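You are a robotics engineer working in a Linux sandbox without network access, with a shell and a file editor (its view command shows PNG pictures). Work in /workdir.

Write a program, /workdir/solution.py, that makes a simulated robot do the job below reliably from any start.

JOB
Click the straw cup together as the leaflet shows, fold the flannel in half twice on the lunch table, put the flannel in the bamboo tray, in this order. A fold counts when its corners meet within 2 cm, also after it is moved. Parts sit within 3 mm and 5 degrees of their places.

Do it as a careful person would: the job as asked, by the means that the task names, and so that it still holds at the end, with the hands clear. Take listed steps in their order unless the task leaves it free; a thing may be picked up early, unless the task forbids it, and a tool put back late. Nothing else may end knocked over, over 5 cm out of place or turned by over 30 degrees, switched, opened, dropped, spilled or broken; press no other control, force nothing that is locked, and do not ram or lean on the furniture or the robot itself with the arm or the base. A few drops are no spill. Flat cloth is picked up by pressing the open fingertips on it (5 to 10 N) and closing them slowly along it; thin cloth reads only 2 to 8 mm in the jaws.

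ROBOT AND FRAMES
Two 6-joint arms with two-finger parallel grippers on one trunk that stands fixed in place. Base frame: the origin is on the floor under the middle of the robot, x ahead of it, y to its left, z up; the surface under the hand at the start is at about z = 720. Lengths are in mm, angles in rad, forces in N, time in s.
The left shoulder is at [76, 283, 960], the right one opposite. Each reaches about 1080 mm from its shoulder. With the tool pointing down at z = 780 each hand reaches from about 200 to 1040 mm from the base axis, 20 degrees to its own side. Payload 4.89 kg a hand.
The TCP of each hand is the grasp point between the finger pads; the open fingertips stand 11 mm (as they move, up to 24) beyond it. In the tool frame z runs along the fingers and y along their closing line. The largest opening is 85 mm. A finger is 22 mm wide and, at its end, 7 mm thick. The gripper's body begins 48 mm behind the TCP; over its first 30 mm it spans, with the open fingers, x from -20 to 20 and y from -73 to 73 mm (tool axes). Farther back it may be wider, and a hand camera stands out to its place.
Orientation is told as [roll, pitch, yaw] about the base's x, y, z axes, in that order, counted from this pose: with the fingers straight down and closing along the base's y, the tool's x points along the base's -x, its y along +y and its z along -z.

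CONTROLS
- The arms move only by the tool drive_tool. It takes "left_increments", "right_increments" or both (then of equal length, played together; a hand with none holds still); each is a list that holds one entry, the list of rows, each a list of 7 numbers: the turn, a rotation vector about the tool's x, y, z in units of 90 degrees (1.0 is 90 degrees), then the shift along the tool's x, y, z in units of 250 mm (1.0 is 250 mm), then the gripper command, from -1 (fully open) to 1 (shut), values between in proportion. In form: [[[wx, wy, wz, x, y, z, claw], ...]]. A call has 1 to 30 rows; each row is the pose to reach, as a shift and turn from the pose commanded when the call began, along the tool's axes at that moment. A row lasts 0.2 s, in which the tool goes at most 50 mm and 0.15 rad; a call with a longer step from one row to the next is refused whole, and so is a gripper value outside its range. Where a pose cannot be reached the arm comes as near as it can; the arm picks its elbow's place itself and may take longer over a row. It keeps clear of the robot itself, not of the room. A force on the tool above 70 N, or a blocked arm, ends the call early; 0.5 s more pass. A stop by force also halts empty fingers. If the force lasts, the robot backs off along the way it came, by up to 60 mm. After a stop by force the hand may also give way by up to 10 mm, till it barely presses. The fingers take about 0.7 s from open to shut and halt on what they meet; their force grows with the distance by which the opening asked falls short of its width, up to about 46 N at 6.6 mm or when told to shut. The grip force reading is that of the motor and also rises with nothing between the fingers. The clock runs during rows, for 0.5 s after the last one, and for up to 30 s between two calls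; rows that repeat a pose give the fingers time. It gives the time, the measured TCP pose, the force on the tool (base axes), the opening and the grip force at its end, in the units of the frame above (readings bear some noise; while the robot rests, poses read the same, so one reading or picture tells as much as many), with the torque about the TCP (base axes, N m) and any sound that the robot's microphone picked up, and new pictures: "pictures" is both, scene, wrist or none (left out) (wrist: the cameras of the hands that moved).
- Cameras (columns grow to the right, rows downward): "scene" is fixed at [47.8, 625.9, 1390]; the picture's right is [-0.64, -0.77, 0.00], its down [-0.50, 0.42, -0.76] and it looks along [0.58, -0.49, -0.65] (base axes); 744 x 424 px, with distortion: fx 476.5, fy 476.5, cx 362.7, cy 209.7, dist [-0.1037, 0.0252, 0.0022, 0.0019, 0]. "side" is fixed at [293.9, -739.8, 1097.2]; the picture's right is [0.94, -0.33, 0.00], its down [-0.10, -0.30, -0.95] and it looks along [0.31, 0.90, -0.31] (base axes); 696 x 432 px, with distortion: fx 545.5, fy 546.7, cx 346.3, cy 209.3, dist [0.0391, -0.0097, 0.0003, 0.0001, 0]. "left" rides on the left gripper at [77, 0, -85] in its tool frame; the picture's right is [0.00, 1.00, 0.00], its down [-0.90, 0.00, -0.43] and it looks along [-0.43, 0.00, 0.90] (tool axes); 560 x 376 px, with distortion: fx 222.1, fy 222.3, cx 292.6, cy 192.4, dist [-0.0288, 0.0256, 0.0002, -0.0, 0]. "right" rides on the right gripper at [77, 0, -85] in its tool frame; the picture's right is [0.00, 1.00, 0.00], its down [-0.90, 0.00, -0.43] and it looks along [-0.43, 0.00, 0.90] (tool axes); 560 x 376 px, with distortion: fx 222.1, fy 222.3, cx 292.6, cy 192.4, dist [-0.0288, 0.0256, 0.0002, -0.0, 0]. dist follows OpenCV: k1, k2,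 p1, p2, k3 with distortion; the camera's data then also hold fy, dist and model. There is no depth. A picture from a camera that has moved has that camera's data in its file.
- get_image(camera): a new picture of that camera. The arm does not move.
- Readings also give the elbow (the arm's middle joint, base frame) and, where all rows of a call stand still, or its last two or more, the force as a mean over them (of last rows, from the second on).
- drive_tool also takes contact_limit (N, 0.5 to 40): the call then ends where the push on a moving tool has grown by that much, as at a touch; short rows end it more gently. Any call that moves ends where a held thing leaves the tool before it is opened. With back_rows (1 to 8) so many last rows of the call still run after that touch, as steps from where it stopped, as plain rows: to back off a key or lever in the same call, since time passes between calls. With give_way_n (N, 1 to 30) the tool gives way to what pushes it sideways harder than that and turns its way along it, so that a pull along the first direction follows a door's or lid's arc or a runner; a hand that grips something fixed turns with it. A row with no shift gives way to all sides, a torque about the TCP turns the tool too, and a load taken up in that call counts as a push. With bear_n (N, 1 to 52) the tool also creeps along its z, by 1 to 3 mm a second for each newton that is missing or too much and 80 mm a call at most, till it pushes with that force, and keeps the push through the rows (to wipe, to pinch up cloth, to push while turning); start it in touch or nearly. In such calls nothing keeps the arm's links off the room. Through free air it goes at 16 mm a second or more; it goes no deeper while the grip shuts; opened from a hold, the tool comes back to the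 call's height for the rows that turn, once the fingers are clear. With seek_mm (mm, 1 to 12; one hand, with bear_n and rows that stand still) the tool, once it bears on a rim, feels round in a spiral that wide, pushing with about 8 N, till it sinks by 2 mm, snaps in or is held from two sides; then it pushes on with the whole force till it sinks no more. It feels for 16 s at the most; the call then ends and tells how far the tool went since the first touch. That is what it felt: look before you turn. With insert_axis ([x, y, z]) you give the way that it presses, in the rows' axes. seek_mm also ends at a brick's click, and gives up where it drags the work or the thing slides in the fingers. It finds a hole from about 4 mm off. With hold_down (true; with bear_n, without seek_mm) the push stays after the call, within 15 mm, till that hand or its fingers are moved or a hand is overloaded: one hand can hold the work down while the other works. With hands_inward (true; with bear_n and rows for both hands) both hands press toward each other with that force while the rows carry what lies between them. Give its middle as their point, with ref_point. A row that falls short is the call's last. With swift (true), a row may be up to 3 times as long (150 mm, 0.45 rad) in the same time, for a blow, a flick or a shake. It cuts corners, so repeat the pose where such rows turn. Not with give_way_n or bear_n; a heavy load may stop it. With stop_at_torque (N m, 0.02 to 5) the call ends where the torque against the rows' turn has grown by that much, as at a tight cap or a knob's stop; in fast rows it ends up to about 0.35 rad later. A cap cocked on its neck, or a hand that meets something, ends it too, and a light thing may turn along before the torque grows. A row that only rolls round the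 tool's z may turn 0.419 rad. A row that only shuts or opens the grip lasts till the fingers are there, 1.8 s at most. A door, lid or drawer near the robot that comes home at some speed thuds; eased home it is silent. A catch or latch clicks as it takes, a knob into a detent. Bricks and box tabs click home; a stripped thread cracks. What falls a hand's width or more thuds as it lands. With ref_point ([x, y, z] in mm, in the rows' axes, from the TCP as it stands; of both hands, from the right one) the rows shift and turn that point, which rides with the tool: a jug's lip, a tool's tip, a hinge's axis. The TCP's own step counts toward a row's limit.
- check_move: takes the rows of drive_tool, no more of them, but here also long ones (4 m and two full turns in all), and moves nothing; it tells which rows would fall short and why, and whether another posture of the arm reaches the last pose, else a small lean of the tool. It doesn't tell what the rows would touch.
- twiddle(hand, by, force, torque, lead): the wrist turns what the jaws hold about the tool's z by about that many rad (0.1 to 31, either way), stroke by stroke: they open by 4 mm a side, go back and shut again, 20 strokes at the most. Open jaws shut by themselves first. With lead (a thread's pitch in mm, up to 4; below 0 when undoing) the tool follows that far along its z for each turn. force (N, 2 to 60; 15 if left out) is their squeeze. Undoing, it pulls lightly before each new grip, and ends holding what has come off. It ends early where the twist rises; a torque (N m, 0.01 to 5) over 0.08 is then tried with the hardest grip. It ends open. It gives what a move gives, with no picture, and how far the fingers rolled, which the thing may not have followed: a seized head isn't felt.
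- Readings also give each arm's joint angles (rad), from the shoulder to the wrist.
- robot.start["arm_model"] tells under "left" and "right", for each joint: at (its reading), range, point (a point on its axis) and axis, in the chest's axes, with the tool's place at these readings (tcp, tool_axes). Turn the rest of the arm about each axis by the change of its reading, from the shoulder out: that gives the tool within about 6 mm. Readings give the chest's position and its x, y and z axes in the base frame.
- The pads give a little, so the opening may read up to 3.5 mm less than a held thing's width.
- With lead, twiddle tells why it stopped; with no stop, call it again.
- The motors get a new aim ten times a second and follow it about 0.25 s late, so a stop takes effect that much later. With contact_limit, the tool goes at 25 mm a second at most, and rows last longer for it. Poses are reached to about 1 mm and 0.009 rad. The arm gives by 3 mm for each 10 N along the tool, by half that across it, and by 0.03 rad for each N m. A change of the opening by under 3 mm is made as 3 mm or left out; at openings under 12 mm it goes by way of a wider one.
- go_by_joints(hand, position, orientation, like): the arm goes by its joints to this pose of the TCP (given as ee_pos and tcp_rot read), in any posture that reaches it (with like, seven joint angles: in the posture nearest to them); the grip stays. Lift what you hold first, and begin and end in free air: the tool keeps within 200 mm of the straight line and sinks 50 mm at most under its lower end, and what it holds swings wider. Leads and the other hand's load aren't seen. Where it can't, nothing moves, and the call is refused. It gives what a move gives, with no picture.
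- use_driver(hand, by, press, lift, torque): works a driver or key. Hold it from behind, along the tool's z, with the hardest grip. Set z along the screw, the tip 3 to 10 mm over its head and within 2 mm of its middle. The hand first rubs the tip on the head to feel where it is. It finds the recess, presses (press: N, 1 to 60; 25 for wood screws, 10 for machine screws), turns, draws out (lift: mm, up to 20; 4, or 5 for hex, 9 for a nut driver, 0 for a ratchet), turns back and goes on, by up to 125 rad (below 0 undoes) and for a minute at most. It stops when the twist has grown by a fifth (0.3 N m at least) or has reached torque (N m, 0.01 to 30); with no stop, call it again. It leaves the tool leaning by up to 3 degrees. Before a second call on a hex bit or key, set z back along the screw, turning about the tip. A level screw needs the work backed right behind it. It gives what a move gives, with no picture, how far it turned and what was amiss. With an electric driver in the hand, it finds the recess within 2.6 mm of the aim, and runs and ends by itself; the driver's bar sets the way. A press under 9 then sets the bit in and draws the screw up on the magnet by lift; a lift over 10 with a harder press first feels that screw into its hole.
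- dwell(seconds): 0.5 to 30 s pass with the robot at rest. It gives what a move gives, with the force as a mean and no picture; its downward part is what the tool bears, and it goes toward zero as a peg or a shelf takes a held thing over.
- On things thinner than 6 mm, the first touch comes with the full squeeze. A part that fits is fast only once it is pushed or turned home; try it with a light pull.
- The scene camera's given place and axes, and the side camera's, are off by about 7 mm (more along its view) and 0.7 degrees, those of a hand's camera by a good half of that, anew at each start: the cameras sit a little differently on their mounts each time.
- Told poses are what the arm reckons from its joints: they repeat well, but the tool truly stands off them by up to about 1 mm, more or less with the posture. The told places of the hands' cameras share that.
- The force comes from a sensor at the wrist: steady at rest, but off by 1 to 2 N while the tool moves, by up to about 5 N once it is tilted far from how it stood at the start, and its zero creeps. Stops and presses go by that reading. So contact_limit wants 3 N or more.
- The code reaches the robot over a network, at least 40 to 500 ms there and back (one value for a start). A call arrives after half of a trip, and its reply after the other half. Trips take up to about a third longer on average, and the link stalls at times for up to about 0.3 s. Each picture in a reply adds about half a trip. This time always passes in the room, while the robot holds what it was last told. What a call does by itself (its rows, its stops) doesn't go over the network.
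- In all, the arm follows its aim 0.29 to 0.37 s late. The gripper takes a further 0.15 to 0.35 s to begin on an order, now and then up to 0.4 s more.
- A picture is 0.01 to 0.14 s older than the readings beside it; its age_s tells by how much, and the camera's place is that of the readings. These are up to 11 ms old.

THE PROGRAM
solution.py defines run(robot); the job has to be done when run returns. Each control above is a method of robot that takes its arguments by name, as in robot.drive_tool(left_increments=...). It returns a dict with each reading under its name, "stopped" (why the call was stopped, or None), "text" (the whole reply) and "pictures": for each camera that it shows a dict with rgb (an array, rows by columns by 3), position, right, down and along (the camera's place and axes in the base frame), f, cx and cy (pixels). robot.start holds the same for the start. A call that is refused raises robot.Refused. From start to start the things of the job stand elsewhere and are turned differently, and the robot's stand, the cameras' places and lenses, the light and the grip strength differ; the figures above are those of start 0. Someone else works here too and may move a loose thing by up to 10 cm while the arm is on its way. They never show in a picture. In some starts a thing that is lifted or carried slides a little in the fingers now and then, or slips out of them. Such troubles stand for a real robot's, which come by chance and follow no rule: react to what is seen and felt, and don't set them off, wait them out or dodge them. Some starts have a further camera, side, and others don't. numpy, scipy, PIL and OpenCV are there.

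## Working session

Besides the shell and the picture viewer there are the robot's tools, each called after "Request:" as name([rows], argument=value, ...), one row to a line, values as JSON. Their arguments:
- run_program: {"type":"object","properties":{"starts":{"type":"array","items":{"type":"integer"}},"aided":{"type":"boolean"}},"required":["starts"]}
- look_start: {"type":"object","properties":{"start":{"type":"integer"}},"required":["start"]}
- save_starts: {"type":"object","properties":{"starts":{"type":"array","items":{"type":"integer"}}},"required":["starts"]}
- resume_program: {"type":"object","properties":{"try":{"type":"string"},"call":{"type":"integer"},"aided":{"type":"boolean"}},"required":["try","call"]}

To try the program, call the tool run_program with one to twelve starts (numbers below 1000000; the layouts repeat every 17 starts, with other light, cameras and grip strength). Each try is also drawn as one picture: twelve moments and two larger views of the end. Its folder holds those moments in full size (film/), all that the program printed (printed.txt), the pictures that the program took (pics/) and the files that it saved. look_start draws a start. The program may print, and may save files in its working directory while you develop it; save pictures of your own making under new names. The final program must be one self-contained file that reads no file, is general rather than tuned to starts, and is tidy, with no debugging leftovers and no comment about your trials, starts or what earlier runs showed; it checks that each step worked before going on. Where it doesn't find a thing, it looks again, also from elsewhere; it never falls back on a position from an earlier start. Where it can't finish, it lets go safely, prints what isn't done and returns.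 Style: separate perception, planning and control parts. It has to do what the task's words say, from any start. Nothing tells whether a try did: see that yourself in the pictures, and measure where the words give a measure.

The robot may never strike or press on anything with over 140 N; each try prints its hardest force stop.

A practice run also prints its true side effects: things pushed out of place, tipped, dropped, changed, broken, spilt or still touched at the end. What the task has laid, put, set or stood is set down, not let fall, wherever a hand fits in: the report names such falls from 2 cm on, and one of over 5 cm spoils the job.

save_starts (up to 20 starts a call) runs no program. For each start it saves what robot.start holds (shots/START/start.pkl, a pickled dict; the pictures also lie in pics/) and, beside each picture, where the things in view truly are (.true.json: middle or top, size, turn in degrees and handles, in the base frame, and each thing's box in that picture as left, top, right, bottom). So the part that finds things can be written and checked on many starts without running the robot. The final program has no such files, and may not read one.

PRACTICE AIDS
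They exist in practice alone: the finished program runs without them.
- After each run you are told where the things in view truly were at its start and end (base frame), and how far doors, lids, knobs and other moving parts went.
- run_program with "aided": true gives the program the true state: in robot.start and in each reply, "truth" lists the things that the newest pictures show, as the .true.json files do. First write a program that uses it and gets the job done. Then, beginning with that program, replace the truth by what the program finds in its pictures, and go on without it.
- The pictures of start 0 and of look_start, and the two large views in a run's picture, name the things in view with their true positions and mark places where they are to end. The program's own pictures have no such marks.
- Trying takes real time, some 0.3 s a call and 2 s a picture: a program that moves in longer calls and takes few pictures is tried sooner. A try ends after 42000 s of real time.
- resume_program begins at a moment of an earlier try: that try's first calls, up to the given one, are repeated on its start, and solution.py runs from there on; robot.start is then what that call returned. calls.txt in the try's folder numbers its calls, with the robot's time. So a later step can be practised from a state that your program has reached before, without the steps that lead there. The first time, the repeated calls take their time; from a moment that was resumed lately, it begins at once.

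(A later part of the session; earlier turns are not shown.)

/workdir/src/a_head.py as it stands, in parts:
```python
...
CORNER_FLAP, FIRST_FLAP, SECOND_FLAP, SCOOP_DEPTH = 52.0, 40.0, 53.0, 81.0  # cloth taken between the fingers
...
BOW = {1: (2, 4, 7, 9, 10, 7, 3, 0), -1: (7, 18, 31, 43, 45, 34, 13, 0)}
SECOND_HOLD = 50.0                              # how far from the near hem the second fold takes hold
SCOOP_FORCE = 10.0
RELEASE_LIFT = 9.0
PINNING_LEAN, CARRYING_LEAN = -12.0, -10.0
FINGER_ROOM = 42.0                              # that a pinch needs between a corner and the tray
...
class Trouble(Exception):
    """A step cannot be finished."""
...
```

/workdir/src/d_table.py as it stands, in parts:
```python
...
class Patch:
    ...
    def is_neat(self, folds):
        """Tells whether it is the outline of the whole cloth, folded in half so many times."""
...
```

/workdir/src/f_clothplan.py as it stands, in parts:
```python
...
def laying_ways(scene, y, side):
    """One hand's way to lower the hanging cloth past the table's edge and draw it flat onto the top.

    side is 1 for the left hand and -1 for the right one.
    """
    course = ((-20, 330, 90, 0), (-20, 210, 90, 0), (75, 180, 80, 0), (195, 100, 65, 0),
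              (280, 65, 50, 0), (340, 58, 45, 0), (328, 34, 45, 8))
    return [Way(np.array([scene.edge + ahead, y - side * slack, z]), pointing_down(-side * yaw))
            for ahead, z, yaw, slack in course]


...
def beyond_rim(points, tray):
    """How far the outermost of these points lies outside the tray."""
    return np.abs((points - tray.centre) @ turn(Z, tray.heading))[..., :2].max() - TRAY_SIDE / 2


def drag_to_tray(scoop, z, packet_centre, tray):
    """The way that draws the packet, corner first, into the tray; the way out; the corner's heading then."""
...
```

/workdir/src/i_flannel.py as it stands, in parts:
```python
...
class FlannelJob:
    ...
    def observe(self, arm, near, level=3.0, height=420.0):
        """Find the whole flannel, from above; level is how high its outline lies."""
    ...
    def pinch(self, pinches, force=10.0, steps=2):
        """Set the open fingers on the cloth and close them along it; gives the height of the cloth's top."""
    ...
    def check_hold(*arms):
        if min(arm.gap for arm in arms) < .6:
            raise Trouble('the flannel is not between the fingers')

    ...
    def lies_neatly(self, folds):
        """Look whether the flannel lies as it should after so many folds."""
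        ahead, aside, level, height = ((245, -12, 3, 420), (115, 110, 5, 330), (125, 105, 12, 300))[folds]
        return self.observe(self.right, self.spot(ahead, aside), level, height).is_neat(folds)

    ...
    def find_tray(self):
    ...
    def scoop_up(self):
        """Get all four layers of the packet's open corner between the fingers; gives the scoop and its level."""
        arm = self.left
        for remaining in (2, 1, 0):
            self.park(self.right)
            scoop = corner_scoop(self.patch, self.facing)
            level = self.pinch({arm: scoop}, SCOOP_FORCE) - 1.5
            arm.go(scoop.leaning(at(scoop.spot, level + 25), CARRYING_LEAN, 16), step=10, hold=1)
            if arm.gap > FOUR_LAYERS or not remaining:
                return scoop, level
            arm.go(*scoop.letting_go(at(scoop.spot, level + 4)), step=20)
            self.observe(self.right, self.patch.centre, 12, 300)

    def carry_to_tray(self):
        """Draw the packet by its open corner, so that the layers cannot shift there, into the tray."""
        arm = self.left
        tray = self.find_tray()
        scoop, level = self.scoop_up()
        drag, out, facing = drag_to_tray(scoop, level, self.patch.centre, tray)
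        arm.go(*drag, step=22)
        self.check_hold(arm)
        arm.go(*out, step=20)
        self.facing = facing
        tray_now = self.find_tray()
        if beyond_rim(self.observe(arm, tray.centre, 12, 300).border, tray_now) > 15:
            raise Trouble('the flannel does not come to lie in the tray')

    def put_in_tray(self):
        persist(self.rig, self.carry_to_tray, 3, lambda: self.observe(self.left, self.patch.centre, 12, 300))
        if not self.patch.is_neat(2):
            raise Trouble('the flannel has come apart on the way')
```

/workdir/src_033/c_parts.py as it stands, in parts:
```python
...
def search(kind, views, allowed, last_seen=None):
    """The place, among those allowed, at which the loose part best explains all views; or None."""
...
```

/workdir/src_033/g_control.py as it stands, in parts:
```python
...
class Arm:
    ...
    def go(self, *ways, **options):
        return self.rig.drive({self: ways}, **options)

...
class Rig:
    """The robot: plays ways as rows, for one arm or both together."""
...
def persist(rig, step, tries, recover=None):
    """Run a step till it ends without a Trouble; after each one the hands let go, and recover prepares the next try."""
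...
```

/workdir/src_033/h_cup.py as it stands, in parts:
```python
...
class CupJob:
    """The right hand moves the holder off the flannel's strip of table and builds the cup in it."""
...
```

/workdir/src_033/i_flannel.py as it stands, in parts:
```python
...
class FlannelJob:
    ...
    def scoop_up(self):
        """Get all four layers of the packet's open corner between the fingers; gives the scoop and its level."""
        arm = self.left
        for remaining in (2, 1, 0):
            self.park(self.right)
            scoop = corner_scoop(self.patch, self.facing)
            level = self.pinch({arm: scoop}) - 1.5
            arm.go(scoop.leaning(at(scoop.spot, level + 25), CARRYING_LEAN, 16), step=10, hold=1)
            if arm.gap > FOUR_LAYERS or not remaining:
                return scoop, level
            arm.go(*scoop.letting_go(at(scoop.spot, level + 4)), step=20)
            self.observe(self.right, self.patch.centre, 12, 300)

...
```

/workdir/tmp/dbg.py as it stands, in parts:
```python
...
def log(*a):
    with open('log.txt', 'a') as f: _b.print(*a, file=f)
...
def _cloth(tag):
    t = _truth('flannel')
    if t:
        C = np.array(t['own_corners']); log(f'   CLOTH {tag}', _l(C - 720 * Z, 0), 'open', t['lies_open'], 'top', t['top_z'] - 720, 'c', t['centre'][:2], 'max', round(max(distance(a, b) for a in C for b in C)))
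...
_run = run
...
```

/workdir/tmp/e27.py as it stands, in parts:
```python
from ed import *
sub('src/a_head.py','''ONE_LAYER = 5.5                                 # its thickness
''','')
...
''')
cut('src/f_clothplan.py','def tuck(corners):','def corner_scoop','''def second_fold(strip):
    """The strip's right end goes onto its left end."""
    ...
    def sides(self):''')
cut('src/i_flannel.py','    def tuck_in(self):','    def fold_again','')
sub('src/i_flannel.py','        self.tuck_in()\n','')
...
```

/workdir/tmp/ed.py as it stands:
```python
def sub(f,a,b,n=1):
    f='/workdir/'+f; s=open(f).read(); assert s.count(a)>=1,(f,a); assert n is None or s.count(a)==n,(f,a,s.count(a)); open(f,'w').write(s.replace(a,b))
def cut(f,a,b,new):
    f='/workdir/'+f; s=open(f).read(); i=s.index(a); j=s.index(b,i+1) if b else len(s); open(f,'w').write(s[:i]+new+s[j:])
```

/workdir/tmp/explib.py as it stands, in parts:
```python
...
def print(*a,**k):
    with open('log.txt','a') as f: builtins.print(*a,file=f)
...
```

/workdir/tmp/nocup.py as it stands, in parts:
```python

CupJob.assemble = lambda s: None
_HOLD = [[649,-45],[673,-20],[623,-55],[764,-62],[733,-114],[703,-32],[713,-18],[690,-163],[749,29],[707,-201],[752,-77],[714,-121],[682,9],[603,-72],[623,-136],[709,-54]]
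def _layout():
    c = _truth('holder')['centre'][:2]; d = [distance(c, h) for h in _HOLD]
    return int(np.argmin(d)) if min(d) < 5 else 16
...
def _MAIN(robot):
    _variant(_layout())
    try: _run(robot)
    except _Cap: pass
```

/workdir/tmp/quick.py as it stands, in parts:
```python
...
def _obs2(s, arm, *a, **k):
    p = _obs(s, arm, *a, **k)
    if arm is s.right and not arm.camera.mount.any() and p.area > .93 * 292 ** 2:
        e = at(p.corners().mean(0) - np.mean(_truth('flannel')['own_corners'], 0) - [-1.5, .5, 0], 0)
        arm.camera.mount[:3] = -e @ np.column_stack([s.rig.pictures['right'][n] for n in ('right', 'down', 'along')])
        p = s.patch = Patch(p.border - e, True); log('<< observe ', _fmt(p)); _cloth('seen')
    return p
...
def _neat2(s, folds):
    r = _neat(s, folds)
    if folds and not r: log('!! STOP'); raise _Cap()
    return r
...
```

View /workdir/tmp/m.png

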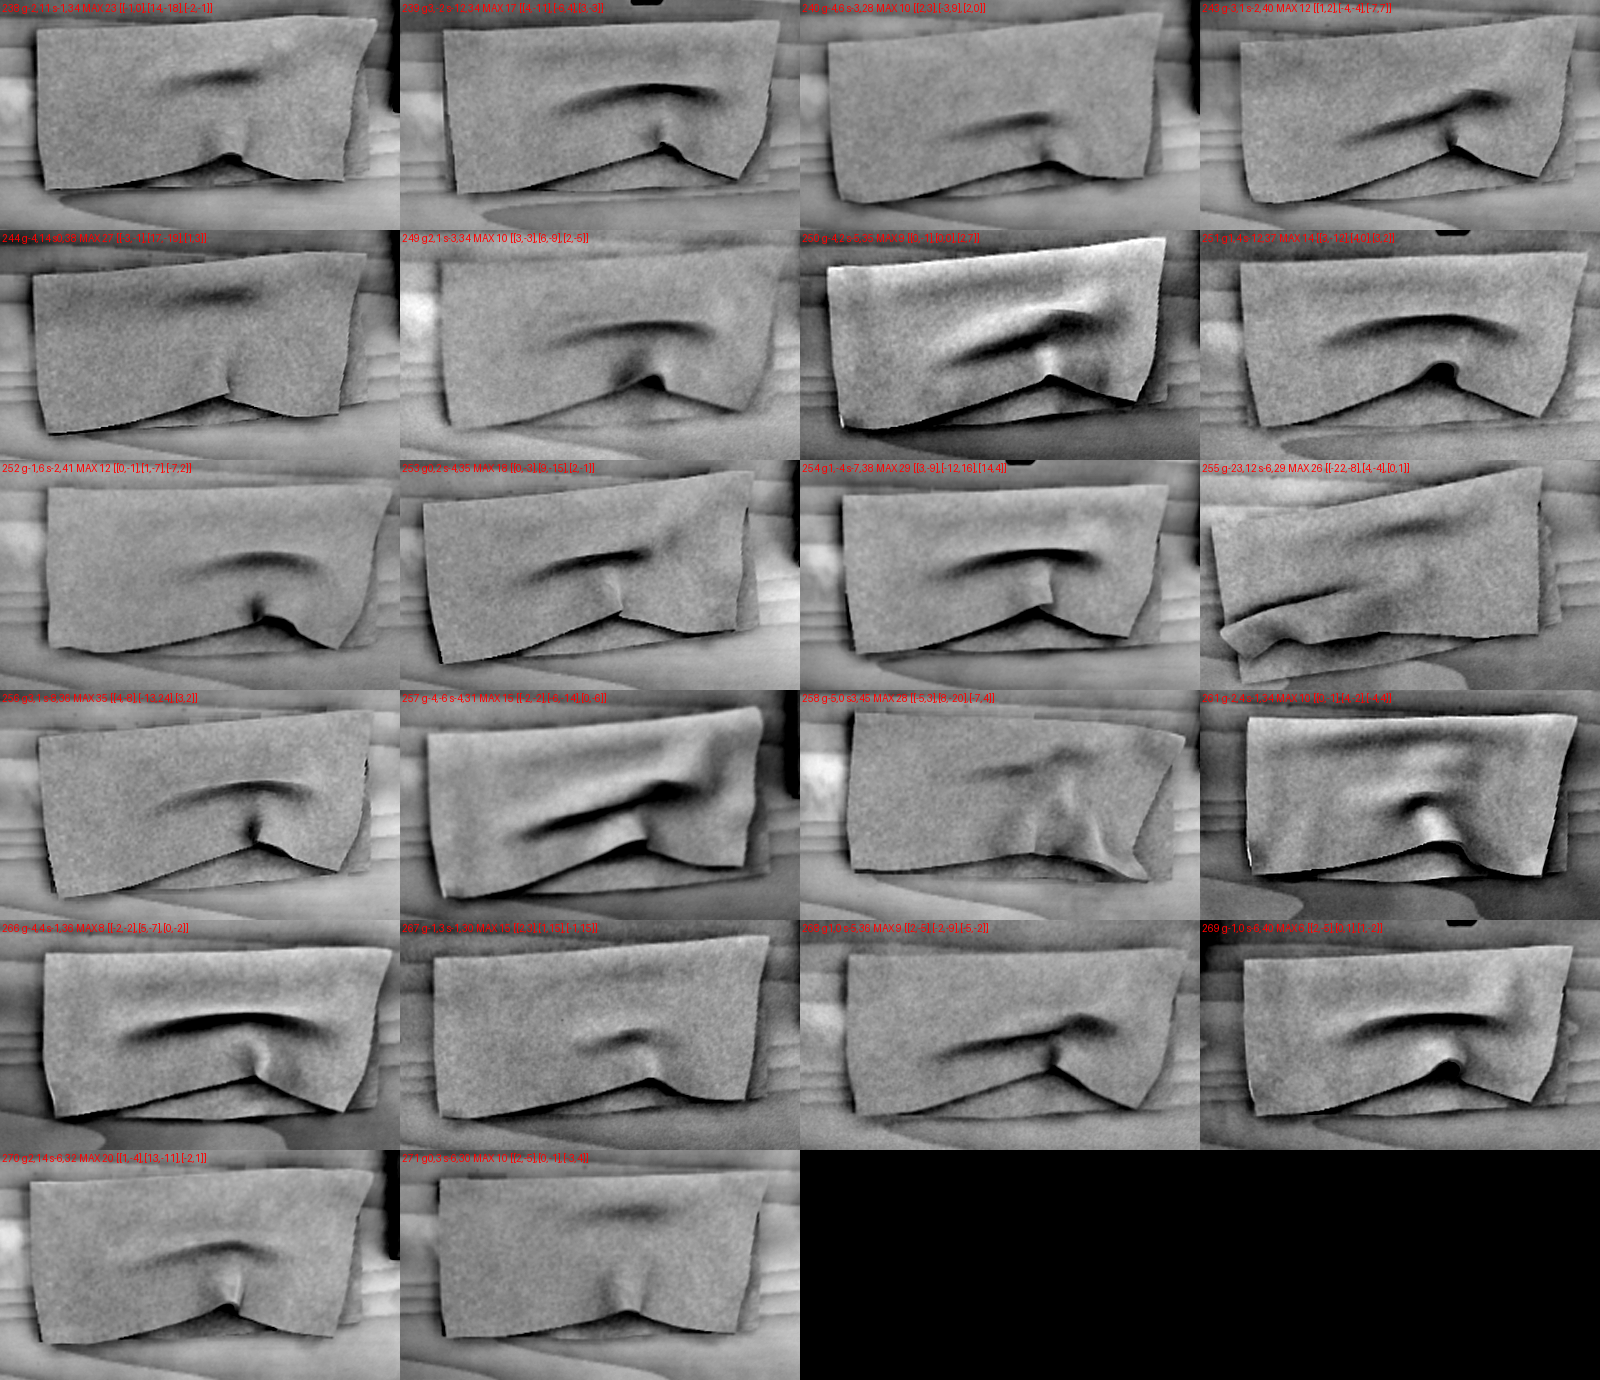

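```bash
cd /workdir; cat > tmp/ce3.py <<'E'
import sys,glob,re,numpy as np
np.set_printoptions(precision=1,suppress=True,linewidth=200)
for b in sys.argv[1:]:
  E=[];E2=[]
  for d in sorted(glob.glob(f'/workdir/runs/{b}_start*')):
    t=open(d+'/log.txt').read()
    if '>> fold_once' not in t: continue
    t=t[:t.index('>> pinch',t.index('>> fold_once'))]
    C=np.array(eval(re.findall(r'CLOTH seen (\[\[.*?\]\])',t)[-1]))[:,:2]; o=re.findall(r'<< observe[^\n]*',t)[-1]
    P=np.array(eval(re.search(r'corners (\[\[.*?\]\])',o)[1]))
    E.append(np.concatenate([p-C[np.argmin(np.linalg.norm(C-p,axis=1))] for p in P]))
    if 'tips' in o: E2.append(np.concatenate([p-C[np.argmin(np.linalg.norm(C-p,axis=1))] for p in np.array(eval(re.search(r'tips (\[\[.*?\]\])',o)[1]))]))
  print(b,'NL NR FR FL  mean',np.mean(E,0),'sd',np.std(E,0))
  if E2: print('    tips mean',np.mean(E2,0),'sd',np.std(E2,0))
E
python3 tmp/ce3.py 030 032 033 034 035
```

```text
030 NL NR FR FL  mean [-3.6  1.3 -3.8 -2.6  5.1 -2.1  1.2  7.1] sd [2.4 1.8 2.5 1.9 2.6 2.7 2.6 2.1]
032 NL NR FR FL  mean [-3.8  1.  -4.8 -1.8  2.2 -2.1  1.2  6.7] sd [2.3 3.3 2.  1.9 2.3 1.8 1.9 2.5]
033 NL NR FR FL  mean [-4.8  1.7 -5.2 -2.5  4.  -3.2  0.5  6.9] sd [2.  2.4 2.  1.4 1.8 2.6 2.7 2.3]
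034 NL NR FR FL  mean [-4.   1.6 -3.9 -2.   2.4 -2.5  0.5  6. ] sd [1.9 2.1 2.1 2.2 2.1 1.8 2.  2.8]
    tips mean [ 0.4 -1.8  0.5  0.2 -2.1  1.2 -1.3 -0. ] sd [1.8 2.4 1.4 1.6 2.1 2.  1.6 2.8]
035 NL NR FR FL  mean [-3.9 -0.4 -4.8 -0.3  2.3 -2.2  0.5  5.2] sd [1.9 1.8 2.2 2.4 3.  1.2 3.2 2.4]
    tips mean [ 0.9 -1.7  0.8  1.8 -3.4  1.8 -2.  -0.3] sd [1.9 1.7 1.1 2.6 2.9 1.7 2.5 1.7]
```

```bash
cd /workdir; python3 - <<'E'
import glob,re,numpy as np
TR=[(519,421),(665,436),(563,322),(612,354),(611,342),(705,381),(651,407),(647,211),(711,452),(546,285),(637,355),(718,350),(576,444),(535,386),(584,307),(599,415),(654,338)]
n=0
for d in sorted(glob.glob('runs/0[23]*_start*')):
    try: t=open(d+'/log.txt').read()
    except: continue
    k=int(d.split('start')[1])%17
    T=[eval(x) for x in re.findall(r'TRUE tray \((\[.*?\])',t)]
    if T:
        n+=1
        D=[round(np.hypot(a[0]-TR[k][0],a[1]-TR[k][1])) for a in T]
        if max(D)>4: print(d,D)
print(n)
E
grep -c "left the tool" runs/0[23]*/log.txt | grep -v ":0" | head -30; grep -h "left the tool" runs/03*/log.txt | cut -c1-200 | head -20
```

```text
runs/020_start37 [0, 0, 61]
runs/020_start41 [12, 12]
runs/020_start46 [0, 0, 59]
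runs/021_start145 [0, 0, 6]
runs/021_start58 [12, 12]
runs/021_start63 [0, 61, 62]
runs/023_start71 [5, 5]
runs/024_start98 [0, 0, 58, 68, 18]
runs/025_start113 [0, 108]
runs/028_start147 [0, 132, 134]
runs/028_start148 [0, 23]
runs/030_start177 [177]
runs/032_start217 [0, 0, 0, 9]
runs/035_start255 [0, 0, 0, 44, 46]
runs/035_start257 [0, 6, 6, 59, 59]
runs/035_start266 [0, 0, 0, 80, 80]
runs/035_start269 [1, 1, 1, 95]
154
runs/020_start39/log.txt:1
runs/020_start46/log.txt:2
runs/021_start63/log.txt:1
runs/023_start70/log.txt:1
runs/023_start74/log.txt:1
runs/024_start86/log.txt:1
runs/024_start90/log.txt:6
runs/027_start132/log.txt:1
runs/028_start150/log.txt:1
runs/030_start172/log.txt:2
runs/030_start176/log.txt:1
runs/030_start177/log.txt:5
runs/030_start180/log.txt:1
runs/030_start182/log.txt:2
runs/030_start184/log.txt:1
runs/031_start187/log.txt:1
runs/031_start188/log.txt:1
runs/031_start189/log.txt:1
runs/031_start190/log.txt:1
runs/031_start192/log.txt:1
runs/031_start193/log.txt:1
runs/031_start194/log.txt:2
runs/031_start198/log.txt:2
runs/033_start227/log.txt:1
runs/034_start253/log.txt:2
runs/034_start254/log.txt:1
runs/035_start269/log.txt:1
   83.3 r n30 [399.0, -236.6, 108.9] > [399.0, -31.5, 109.5] y90 l0 F[0.2, 0.5, 0.5] g0.0/34.0 stopped in row 24 (right hand): the held thing left the tool; the commanded 
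   253.4 r n17 [472.8, -490.1, 154.8] > [497.5, -247.2, 155.2] y-28 l0 F[-0.2, -0.1, 0.2] g0.0/33.8 wrist stopped in row 6 (right hand): the held thing left the tool; the commanded  
   135.3 r n30 [545.0, -377.2, 131.7] > [742.5, 36.1, 131.5] y83 l0 F[0.0, -0.1, 0.0] g0.0/26.3 stopped in row 6 (right hand): the held thing left the tool; the commanded  
   82.3 r n30 [498.0, -341.5, 130.9] > [578.7, -158.9, 130.1] y174 l0 F[-0.6, -0.1, -0.5] g0.0/25.0 stopped in row 6 (right hand): the held thing left the tool; the commanded  
   171.5 r n20 [571.2, -588.3, 175.3] > [673.1, -357.9, 178.6] y75 l0 F[-0.3, 0.1, -0.1] g0.0/15.8 wrist stopped in row 6 (right hand): the held thing left the tool; the commanded  
   226.3 r n8 [498.1, -567.6, 133.2] > [498.0, -567.6, 133.0] y-15 l0 F[0.0, 0.7, -0.1] g44.5/2.1 5 stopped in row 8 (right hand): the held thing left the tool; the commanded  
   780.8 l n13 [553.0, 9.8, 350.0] > [557.6, 14.2, 315.4] y-58 l1 F[0.5, 0.4, -1.2] g0.0/5.2 stopped in row 12 (left hand): the held thing left the tool; the commanded  
   780.8 r n13 [553.0, -180.2, 350.0] > [579.6, -177.1, 314.1] y71 l0 F[-0.5, -0.3, -0.5] g6.4/19.4 stopped in row 12 (left hand): the held thing left the tool; the commanded  
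   247.7 r n17 [622.6, -492.7, 156.2] > [651.4, -218.7, 143.6] y-30 l0 F[0.6, 0.7, -0.1] g0.0/30.5 wrist stopped in row 4 (right hand): the held thing left the tool; the commanded  
   148.2 r n29 [498.0, -314.6, 79.9] > [498.3, -315.0, 81.5] y90 l0 F[0.0, 0.3, 0.2] g0.0/32.6 stopped in row 29 (right hand): the held thing left the tool; the commanded 
   347.2 r n15 [572.0, -348.9, 155.0] > [590.0, -199.8, 154.6] y25 l0 F[0.3, 1.1, 0.3] g0.0/32.7 wrist stopped in row 7 (right hand): the held thing left the tool; the commanded  heard: thud
   321.3 r n3 [454.7, -495.5, 164.3] > [454.2, -495.6, 164.2] y-105 l75 F[-1.4, 1.7, 3.3] g0.0/34.5 5 stopped in row 3 (right hand): the held thing left the tool; the commanded  
   211.3 r n7 [464.4, 57.3, 75.4] > [464.5, 57.1, 50.6] y3 l1 F[0.1, -0.4, 0.3] g58.4/0.0 stopped in row 4 (right hand): the held thing left the tool; the commanded  
   204.6 r n7 [490.7, 58.9, 72.2] > [490.1, 58.4, 48.8] y-5 l1 F[0.1, -0.1, -0.4] g58.9/0.1 stopped in row 4 (right hand): the held thing left the tool; the commanded  
   252.4 r n7 [419.2, -3.5, 75.6] > [418.8, -3.5, 52.1] y3 l1 F[-0.2, -0.6, -0.6] g51.5/0.0 stopped in row 4 (right hand): the held thing left the tool; the commanded  
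   226.4 r n7 [585.1, 21.6, 75.0] > [585.5, 21.8, 50.8] y-3 l0 F[0.3, 0.3, -0.2] g51.9/0.2 stopped in row 4 (right hand): the held thing left the tool; the commanded  
   201.7 r n7 [549.0, 17.6, 74.7] > [548.4, 17.1, 49.1] y-3 l2 F[0.4, -1.0, -0.2] g58.2/0.2 stopped in row 4 (right hand): the held thing left the tool; the commanded  
   213.7 r n7 [523.4, 107.4, 74.1] > [523.4, 106.9, 50.2] y2 l1 F[0.7, -0.1, 0.0] g59.1/0.0 stopped in row 4 (right hand): the held thing left the tool; the commanded  
   25.2 r n30 [497.0, -479.1, 108.9] > [548.5, -179.4, 109.1] y-19 l0 F[-0.5, 0.4, -0.3] g0.0/25.8 stopped in row 11 (right hand): the held thing left the tool; the commanded 
   370.7 r n7 [534.1, -75.4, 74.2] > [533.6, -75.5, 50.1] y-5 l1 F[-0.8, 0.5, -0.2] g58.7/0.1 stopped in row 4 (right hand): the held thing left the tool; the commanded  
```

```bash
cd /workdir; sed -n 110,379p src/h_cup.py
```

```text
        arm, scene = self.arm, self.scene
        grasp, obstacles = plan_grasp(scene, body, arm.base, arm.yaw), scene.obstacles()
        axes = pointing_down(attitude(grasp.axes, heading(body.foot - arm.base))[1])
        places = [body.middle + axes @ offset for offset in ([-45, 42, 0], [-45, -42, 0], [0, 0, 0])]
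        level = max([90] + [passing_height(obstacles, a, b, 30) for a, b in zip(places, places[1:])])
        crossing = max(level, passing_height(obstacles, arm.aim.place, places[0], 45))
        return [arm.look(*arm.over_to(Way(at(place, level), axes, max(body.kind.opening, 60)), height))
                for place, height in zip(places, (crossing, level, level))]

    def look_closely(self, kind):
        """Find a loose part from just above it; where it has gone, follow it."""
        scene = self.scene
        self.ruled_out = {}
        for _ in range(4):
            if kind not in scene.bodies:
                scene.bodies[kind] = self.search_widely(kind)
            body = scene.bodies[kind]
            views = self.close_views(body)
            found = search(kind, views, lambda place: distance(place, body.middle) < 40, body)
            if found and distance(found.middle, body.middle) < 20:
                scene.bodies[kind], = fit([settled(found)], views, (2, 1.2))
                if kind is HOLDER:
                    scene.handles = handle_heading(found, views)
                self.ruled_out = {}
                return scene.bodies[kind]
            if not found and kind is not HOLDER:
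                self.ruled_out = {kind: scene.bodies.pop(kind).middle}
            self.take_stock()
        raise Trouble(f'the {kind.name} cannot be found from near by')

    def is_still_there(self, body):
        view = self.arm.look()
        seen, = fit([Guess(body, (3, 3, 0), (1, 1, 1))], [view], (4, 2, 1.2))
        return distance(seen.middle, body.middle) < 3 and agreement(seen, [view]) > .2

    def sight_cup(self, kind, axes_for_cup, below):
        """Find a part of the cup with the camera right above it; gives the picture.

        The hand or its load reaches so far below the TCP.
        """
        arm, scene = self.arm, self.scene
        lowest = kind.grip_at - 2 if kind is STRAW else kind.hidden
        for _ in range(3):
            axes = axes_for_cup()
            obstacles = scene.obstacles()
            place = scene.cup - axes @ CAMERA_PLACE
            level = max(scene.cup_top + 18 + below, passing_height(obstacles, place, scene.cup, below + 6))
            crossing = max(level, passing_height(obstacles, arm.aim.place, place, below + 6))
            view = arm.look(*arm.over_to(Way(at(place, level), axes), crossing), step=30)
            body, = fit([Guess(scene.bodies[kind], (8, 8, 0), lowest=lowest)], [view], (4, 2, 1.2))
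            if agreement(body, [view], lowest) > .22 and distance(body.foot, scene.cup) < 5:
                scene.place_cup(body.foot)
                return view
            scene.place_cup((self.search(HOLDER, [view]) or self.search_widely(HOLDER)).foot)
            scene.handles = handle_heading(scene.bodies[HOLDER], [view])
        raise Trouble(f'the {kind.name} is not to be seen in the cup')

    def check_cup(self, kind):
        self.arm.go(Way(opening=WIDE_OPEN))
        self.sight_cup(kind, lambda: pointing_down(self.arm.yaw), 24)


class CupJob:
    """The right hand moves the holder off the flannel's strip of table and builds the cup in it."""

    MATE = {LINER: HOLDER, BAND: LINER, LID: LINER, STRAW: LID, MOUTHPIECE: STRAW, COVER: LID}

    def __init__(self, rig, scene, lookout):
        self.rig, self.arm, self.scene, self.lookout = rig, rig.right, scene, lookout

    def reach_for(self, kind):
        """Bring the open fingers round a loose part; gives the part and the grasp."""
        arm, scene = self.arm, self.scene
        for _ in range(3):
            body = self.lookout.look_closely(kind)
            grasp = plan_grasp(scene, body, arm.base, arm.yaw)
            level = max(arm.aim.place[2], grasp.place[2] + 30) + (50 if body.tilt > 5 else 0)
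            above = grasp.place + grasp.axes[:, 2] * (level - grasp.place[2]) / grasp.axes[2, 2]
            arm.go(*arm.over_to(grasp._replace(place=above), level), step=30)
            if not arm.touch(grasp.place, 6, step=5) and self.lookout.is_still_there(body):
                return body, grasp
            arm.go(Way(above), step=25)
            self.lookout.take_stock()
        raise Trouble(f'the {kind.name} does not stay where it is seen')

    def holds(self, kind):
        return abs(self.arm.gap - kind.grip_width) < 3

    def move_holder(self):
        """Carry the empty holder by a handle to the assembly spot."""
        arm, scene = self.arm, self.scene
        for _ in range(3):
            holder, _ = self.reach_for(HOLDER)
            arm.go(Way(opening=0), hold=1, lenient=True)
            self.check_hold(HOLDER)
            spot, obstacles = assembly_spot(scene), scene.obstacles(HOLDER)
            corner = np.array([spot[0], holder.foot[1], 0])
            level = max(passing_height(obstacles, a, b, 0) for a, b in ((holder.foot, corner), (corner, spot)))
            yaws = np.linspace(arm.yaw, nearest_yaw(X, arm.yaw), 5)
            arm.go(by_the_handle(at(holder.foot, level), yaws[0]), *(by_the_handle(at(corner, level), y) for y in yaws),
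                   by_the_handle(at(spot, level), yaws[-1]), by_the_handle(at(spot, 12), yaws[-1]), step=30)
            self.check_hold(HOLDER)
            arm.touch(by_the_handle(at(spot, -2), yaws[-1]).place, 4, step=3)
            arm.go(Way(opening=HOLDER.opening), lenient=True)
            scene.bodies[HOLDER], scene.handles = Body(HOLDER, spot, Z), 90.0
            if distance(self.lookout.look_closely(HOLDER).foot, spot) < 60:
                return
        raise Trouble('the holder cannot be carried aside')

    def lay_aside(self, body, held):
        """Carry a held, lying part to where the holder first stood, and lay it with its top end toward the robot."""
        arm, scene = self.arm, self.scene
        spot, below = scene.free_spot, arm.aim.place[2] - scene.level(body.middle)[0]
        level = passing_height(scene.obstacles(body.kind), body.middle, spot, below + 6, radius=90)
        spin = np.clip(wrap(arm.yaw + 180 - heading(body.axis)), -130, 130) - arm.yaw
        arm.go(arm.risen(level), Way(at(spot, level), turn(Z, spin) @ arm.aim.axes),
               Way(at(spot, below + 14)), step=30)
        arm.touch(at(spot, below - 3), 4, step=3)
        scene.bodies[body.kind] = held.carried(arm.tcp, arm.tool_axes)
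        arm.go(Way(opening=min(arm.gap + 20, WIDE_OPEN)), hold=2, lenient=True)

    def pick_up(self, kind):
        """Gives the part in the tool frame, and the grasp."""
        arm = self.arm
        for _ in range(3):
            body, grasp = self.reach_for(kind)
            arm.go(Way(opening=0), hold=1, lenient=True)
            held = body.seen_from(arm.tcp, arm.tool_axes)
            if arm.laden and body.lying and angle_between(grasp.axes[:, 2], -Z) < 1:
                self.lay_aside(body, held)
            elif self.holds(kind):
                axis = unit(held.axis * [1, 0, 1])
                return Body(kind, held.point(kind.grip_at) * [1, 0, 1] - axis * kind.grip_at, axis), grasp
            else:
                break
        raise Trouble(f'the {kind.name} is not between the fingers')

    def bring_over_cup(self, held):
        """Carry the part to the cup and look at both; gives the part in the tool frame anew."""
        arm, scene, kind = self.arm, self.scene, held.kind
        if angle_between(held.axis, -Z) < 30:
            view = self.lookout.sight_cup(self.MATE[kind], lambda: fitting_attitudes(scene, held, arm.base)[0],
                                          held.foot[2])
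        else:
            level = scene.cup_top + 50 + kind.grip_at
            arm.go(arm.risen(level), step=25)
            for axes in fitting_attitudes(scene, held, arm.base):
                ways = [Way(at(scene.cup, z) - axes @ held.foot, axes) for z in (level - kind.grip_at, kind.seat - 8)]
                if arm.can_reach(*ways):
                    break
            else:
                raise Trouble(f'the arm cannot hold the {kind.name} upright over the cup')
            view = arm.look(ways[0], step=30)
        self.check_hold(kind)
        return fit_in_hand(held, view)

    def check_hold(self, kind):
        if not self.holds(kind):
            raise Trouble(f'the {kind.name} has slipped out of the fingers')

    def upright_over_cup(self, held, z):
        """The pose that holds a part upright with its foot at this height over the cup's middle."""
        axis = self.arm.aim.axes @ held.axis
        axes = turn(np.cross(axis, Z), angle_between(axis, Z)) @ self.arm.aim.axes
        return Way(at(self.scene.cup, z) - axes @ held.foot, axes)

    def aim_straw(self, held):
        """Just above the lid, one picture shows both the straw's tip and the hole."""
        view = self.arm.look(self.upright_over_cup(held, STRAW.entry + 9), step=15)
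        lid, = fit([Guess(self.scene.bodies[LID], (2, 2, 0))], [view], (2, 1.2))
        self.scene.place_cup(lid.foot)
        return fit_in_hand(held, view)

    def lower_into_cup(self, held):
        """Tells whether the part went past the rim that it enters."""
        arm, kind = self.arm, held.kind

        def entered():
            return (arm.tcp + arm.tool_axes @ held.foot)[2] < kind.entry - min(.35 * (kind.entry - kind.seat), 7)

        def sink():
            return arm.touch(at(arm.aim.place, self.upright_over_cup(held, kind.seat - 12).place[2]), 9, step=4)

        hover = self.upright_over_cup(held, self.scene.cup_top + 16)
        arm.go(hover._replace(place=at(hover.place, arm.aim.place[2])), hover, step=25)
        if kind is STRAW:
            held = self.aim_straw(held)
        start = self.upright_over_cup(held, kind.entry + 4)
        if not arm.go(start, step=5, contact_limit=5):
            arm.centre(held.foot, self.scene.cup)
            if kind is STRAW:
                arm.tap_for_hole(start.place[2] - 4)
            elif not sink():
                raise Trouble(f'the {kind.name} met nothing where the cup should be')
        if not entered() and kind is not STRAW:
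            arm.feel_for_hole()
        if entered() and arm.force[2] < 4:
            sink()
        self.check_hold(kind)
        return entered()

    def press_from_above(self, kind, done):
        """Push a part that sits loosely in the cup home with the fingertips on its top."""
        arm, scene = self.arm, self.scene
        rim = max(r for r, h in kind.section if h == kind.height)
        gap = 2 * rim - 9 if rim > 20 else 0
        top = kind.seat + kind.height + finger_reach(gap)
        arm.go(*arm.over_to(Way(at(scene.cup, top + 22), pointing_down(nearest_yaw(towards(scene.handles + 90), 0)), gap),
                            top + 60), hold=1)
        resting = arm.force[2]
        if not arm.touch(at(scene.cup, top - 15), 6):
            raise Trouble(f'the {kind.name} is not on the cup')
        arm.press(CLICK_FORCE if kind.clicks else SEATING_FORCE, resting, done)
        standing_out = arm.tcp[2] - top
        arm.shift(40 * Z)
        if standing_out > 3 and not done():
            raise Trouble(f'the {kind.name} does not go home')

    def insert(self, kind, clicked):
        """Fetch a part and push it into the cup; tells whether that has brought it home."""
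        arm, scene = self.arm, self.scene
        if kind not in scene.bodies or scene.bodies[kind].lying:
            self.lookout.check_cup(self.MATE[kind])
        held, grasp = self.pick_up(kind)
        del scene.bodies[kind]
        try:
            for remaining in (2, 1, 0):
                held = self.bring_over_cup(held)
                resting = arm.force[2]
                if self.lower_into_cup(held) or clicked():
                    break
                arm.shift(25 * Z, step=15)
                if not remaining:
                    raise Trouble(f'the {kind.name} catches on the rim')
        except Trouble:
            if arm.laden:
                self.take_back(kind, grasp)
            raise
        upright = angle_between(held.axis, -Z) < 30
        arm.press(SIDEWAYS_FORCE if not upright else CLICK_FORCE if kind.clicks else SEATING_FORCE, resting, clicked)
        scene.in_cup.append(kind)
        scene.place_cup(scene.cup)
        arm.go(Way(opening=kind.opening), hold=1, lenient=True)
        away = -arm.aim.axes[:, 2] * (kind.height - kind.grip_at + 15 if upright else kind.radius + 25)
        arm.go(Way(arm.aim.place + away), Way(arm.aim.place + away + (0 if upright else 80) * Z), step=20)
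        return clicked() or upright and not kind.clicks

    def take_back(self, kind, grasp):
        """After a mishap: bring a part that is still held above its old place, where it can be set down."""
        level = self.scene.cup_top + kind.grip_at + 50
        self.arm.go(*self.arm.over_to(Way(at(grasp.place, level), grasp.axes), level), step=30, lenient=True)

    def add(self, kind):
        clicks = self.rig.clicks

        def clicked():
            return self.rig.clicks > clicks

        if kind in self.scene.in_cup or not self.insert(kind, clicked):
            self.press_from_above(kind, clicked)

    def clear_the_strip(self):
        persist(self.rig, self.move_holder, 5, self.lookout.take_stock)

    def assemble(self):
        for kind in PARTS:
            persist(self.rig, partial(self.add, kind), 6, self.lookout.take_stock)
        self.lookout.check_cup(COVER)
```

```bash
cd /workdir; cp -r src src_035; cat > tmp/e28.py <<'E'
from ed import *
sub('src/f_clothplan.py',"""((-20, 330, 90, 0), (-20, 210, 90, 0), (75, 180, 80, 0), (195, 100, 65, 0),
              (280, 65, 50, 0), (340, 58, 45, 0), (328, 34, 45, 8))""","""((-20, 330, 90, 0), (-20, 210, 90, 0), (75, 180, 80, 0), (190, 100, 65, 0),
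              (268, 65, 50, 0), (320, 58, 45, 0), (308, 34, 45, 8))""")
sub('src/i_flannel.py',"((245, -12, 3, 420), (115, 110, 5, 330), (125, 105, 12, 300))","((225, -12, 3, 420), (95, 110, 5, 330), (105, 105, 12, 300))")
sub('src/a_head.py',"SECOND_HOLD = 50.0 ","SECOND_HOLD = 62.0 ")
sub('src/a_head.py',"""SCOOP_FORCE = 10.0
RELEASE_LIFT = 9.0
""","""RELEASE_LIFT = 22.0                             # of the packet's corner, so that the finger drags no layer along
""")
sub('src/i_flannel.py',"self.pinch({arm: scoop}, SCOOP_FORCE)","self.pinch({arm: scoop})")
cut('src/i_flannel.py',"    def carry_to_tray(self):",None,'''    def carry_to_tray(self):
        """Draw the packet by its open corner, so that the layers cannot shift there, into the tray; gives the tray."""
        arm = self.left
        tray = self.find_tray()
        scoop, level = self.scoop_up()
        drag, out, facing = drag_to_tray(scoop, level, self.patch.centre, tray)
        arm.go(*drag, step=22)
        self.check_hold(arm)
        arm.go(*out, step=20)
        self.facing, tray = facing, self.find_tray()
        if beyond_rim(self.observe(arm, tray.centre, 12, 300).centre, tray) > -20:
            raise Trouble('the flannel does not come to lie in the tray')
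        return tray

    def put_in_tray(self):
        tray = persist(self.rig, self.carry_to_tray, 3, lambda: self.observe(self.left, self.patch.centre, 12, 300))
        if beyond_rim(self.patch.border, tray) > 15:
            raise Trouble('the flannel hangs over the rim')
        if not self.patch.is_neat(2):
            raise Trouble('the flannel has come apart on the way')


''')
E
cd tmp; python3 e28.py; cd ..
cat > tmp/peek.py <<'E'

def _fn():
    import sys
    fn = []; f = sys._getframe()
    while f: fn.append(f.f_code.co_name); f = f.f_back
    return set(fn)
_play5 = Rig._play
def _play6(s, poses, lenient, **o):
    fn = _fn()
    on = _T and fn & {'carry_to_tray', 'turn_over'} and not {'look_down', 'feel_heights', 'park'} & fn and 'pictures' not in o
    if on: o['pictures'] = 'wrist'
    r = _play5(s, poses, lenient, **o)
    if on and any('flannel' in t['name'] for t in s.readings.get('truth', [])): _cloth('peek')
    return r
Rig._play = _play6
_rfc = Rig._rows_for_a_call
def _rfc2(arm, rows):
    fn = _fn(); n = _rfc(arm, rows)
    return min(n, 7) if _T and 'fold_once' in fn and 'turn_over' in fn and 'pinch' not in fn else n
Rig._rows_for_a_call = staticmethod(_rfc2)
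E
python3 - <<'E'
import re
s=open('/workdir/tmp/nocup.py').read()
s=s.replace("CupJob.assemble = lambda s: None\n","").replace("    _variant(_layout())\n","    if not _T:\n        globals()['_CAP'] = 1e9; return _run(robot)\n    CupJob.assemble = lambda s: None\n    _variant(_layout())\n")
open('/workdir/tmp/nocup.py','w').write(s)
s=open('/workdir/tmp/quick.py').read()
s=s.replace("if arm is s.right and not","if _T and arm is s.right and not").replace("if folds and not r:","if _T and folds and not r:")
open('/workdir/tmp/quick.py','w').write(s)
E
cat > tmp/var.py <<'E'

_CAP = 400
_ORDER = [0, 1, 2, 3, 5, 6, 11, 12, 13, 14, 15, 16]
_ff = first_fold
def first_fold(corners, side):
    f = _ff(corners, side); f.end = f.end + (FIRST_FLAP - 40) * f.onward; f.flap = 40; return f
def _variant(k):
    i = _ORDER.index(k) if k in _ORDER else 0
    V = dict(FIRST_FLAP=(24, 30, 35)[i % 3], RELEASE_LIFT=(22, 30)[i // 3 % 2])
    globals().update(V); log('VAR', k, tuple(V.values()))
E
python3 tmp/build.py dbg && python3 tmp/mock.py 3 2>&1 | tail -5; python3 tmp/build.py dbg nocup var quick peek
```

```text
2100 lines
3 time 569 calls 212 pics 54 {'holder': [545.0, -478.0, 7.0], 'mouthpiece': [545.0, -478.0, 120.0], 'cover': [545.0, -478.0, 90.0]}
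2178 lines
```

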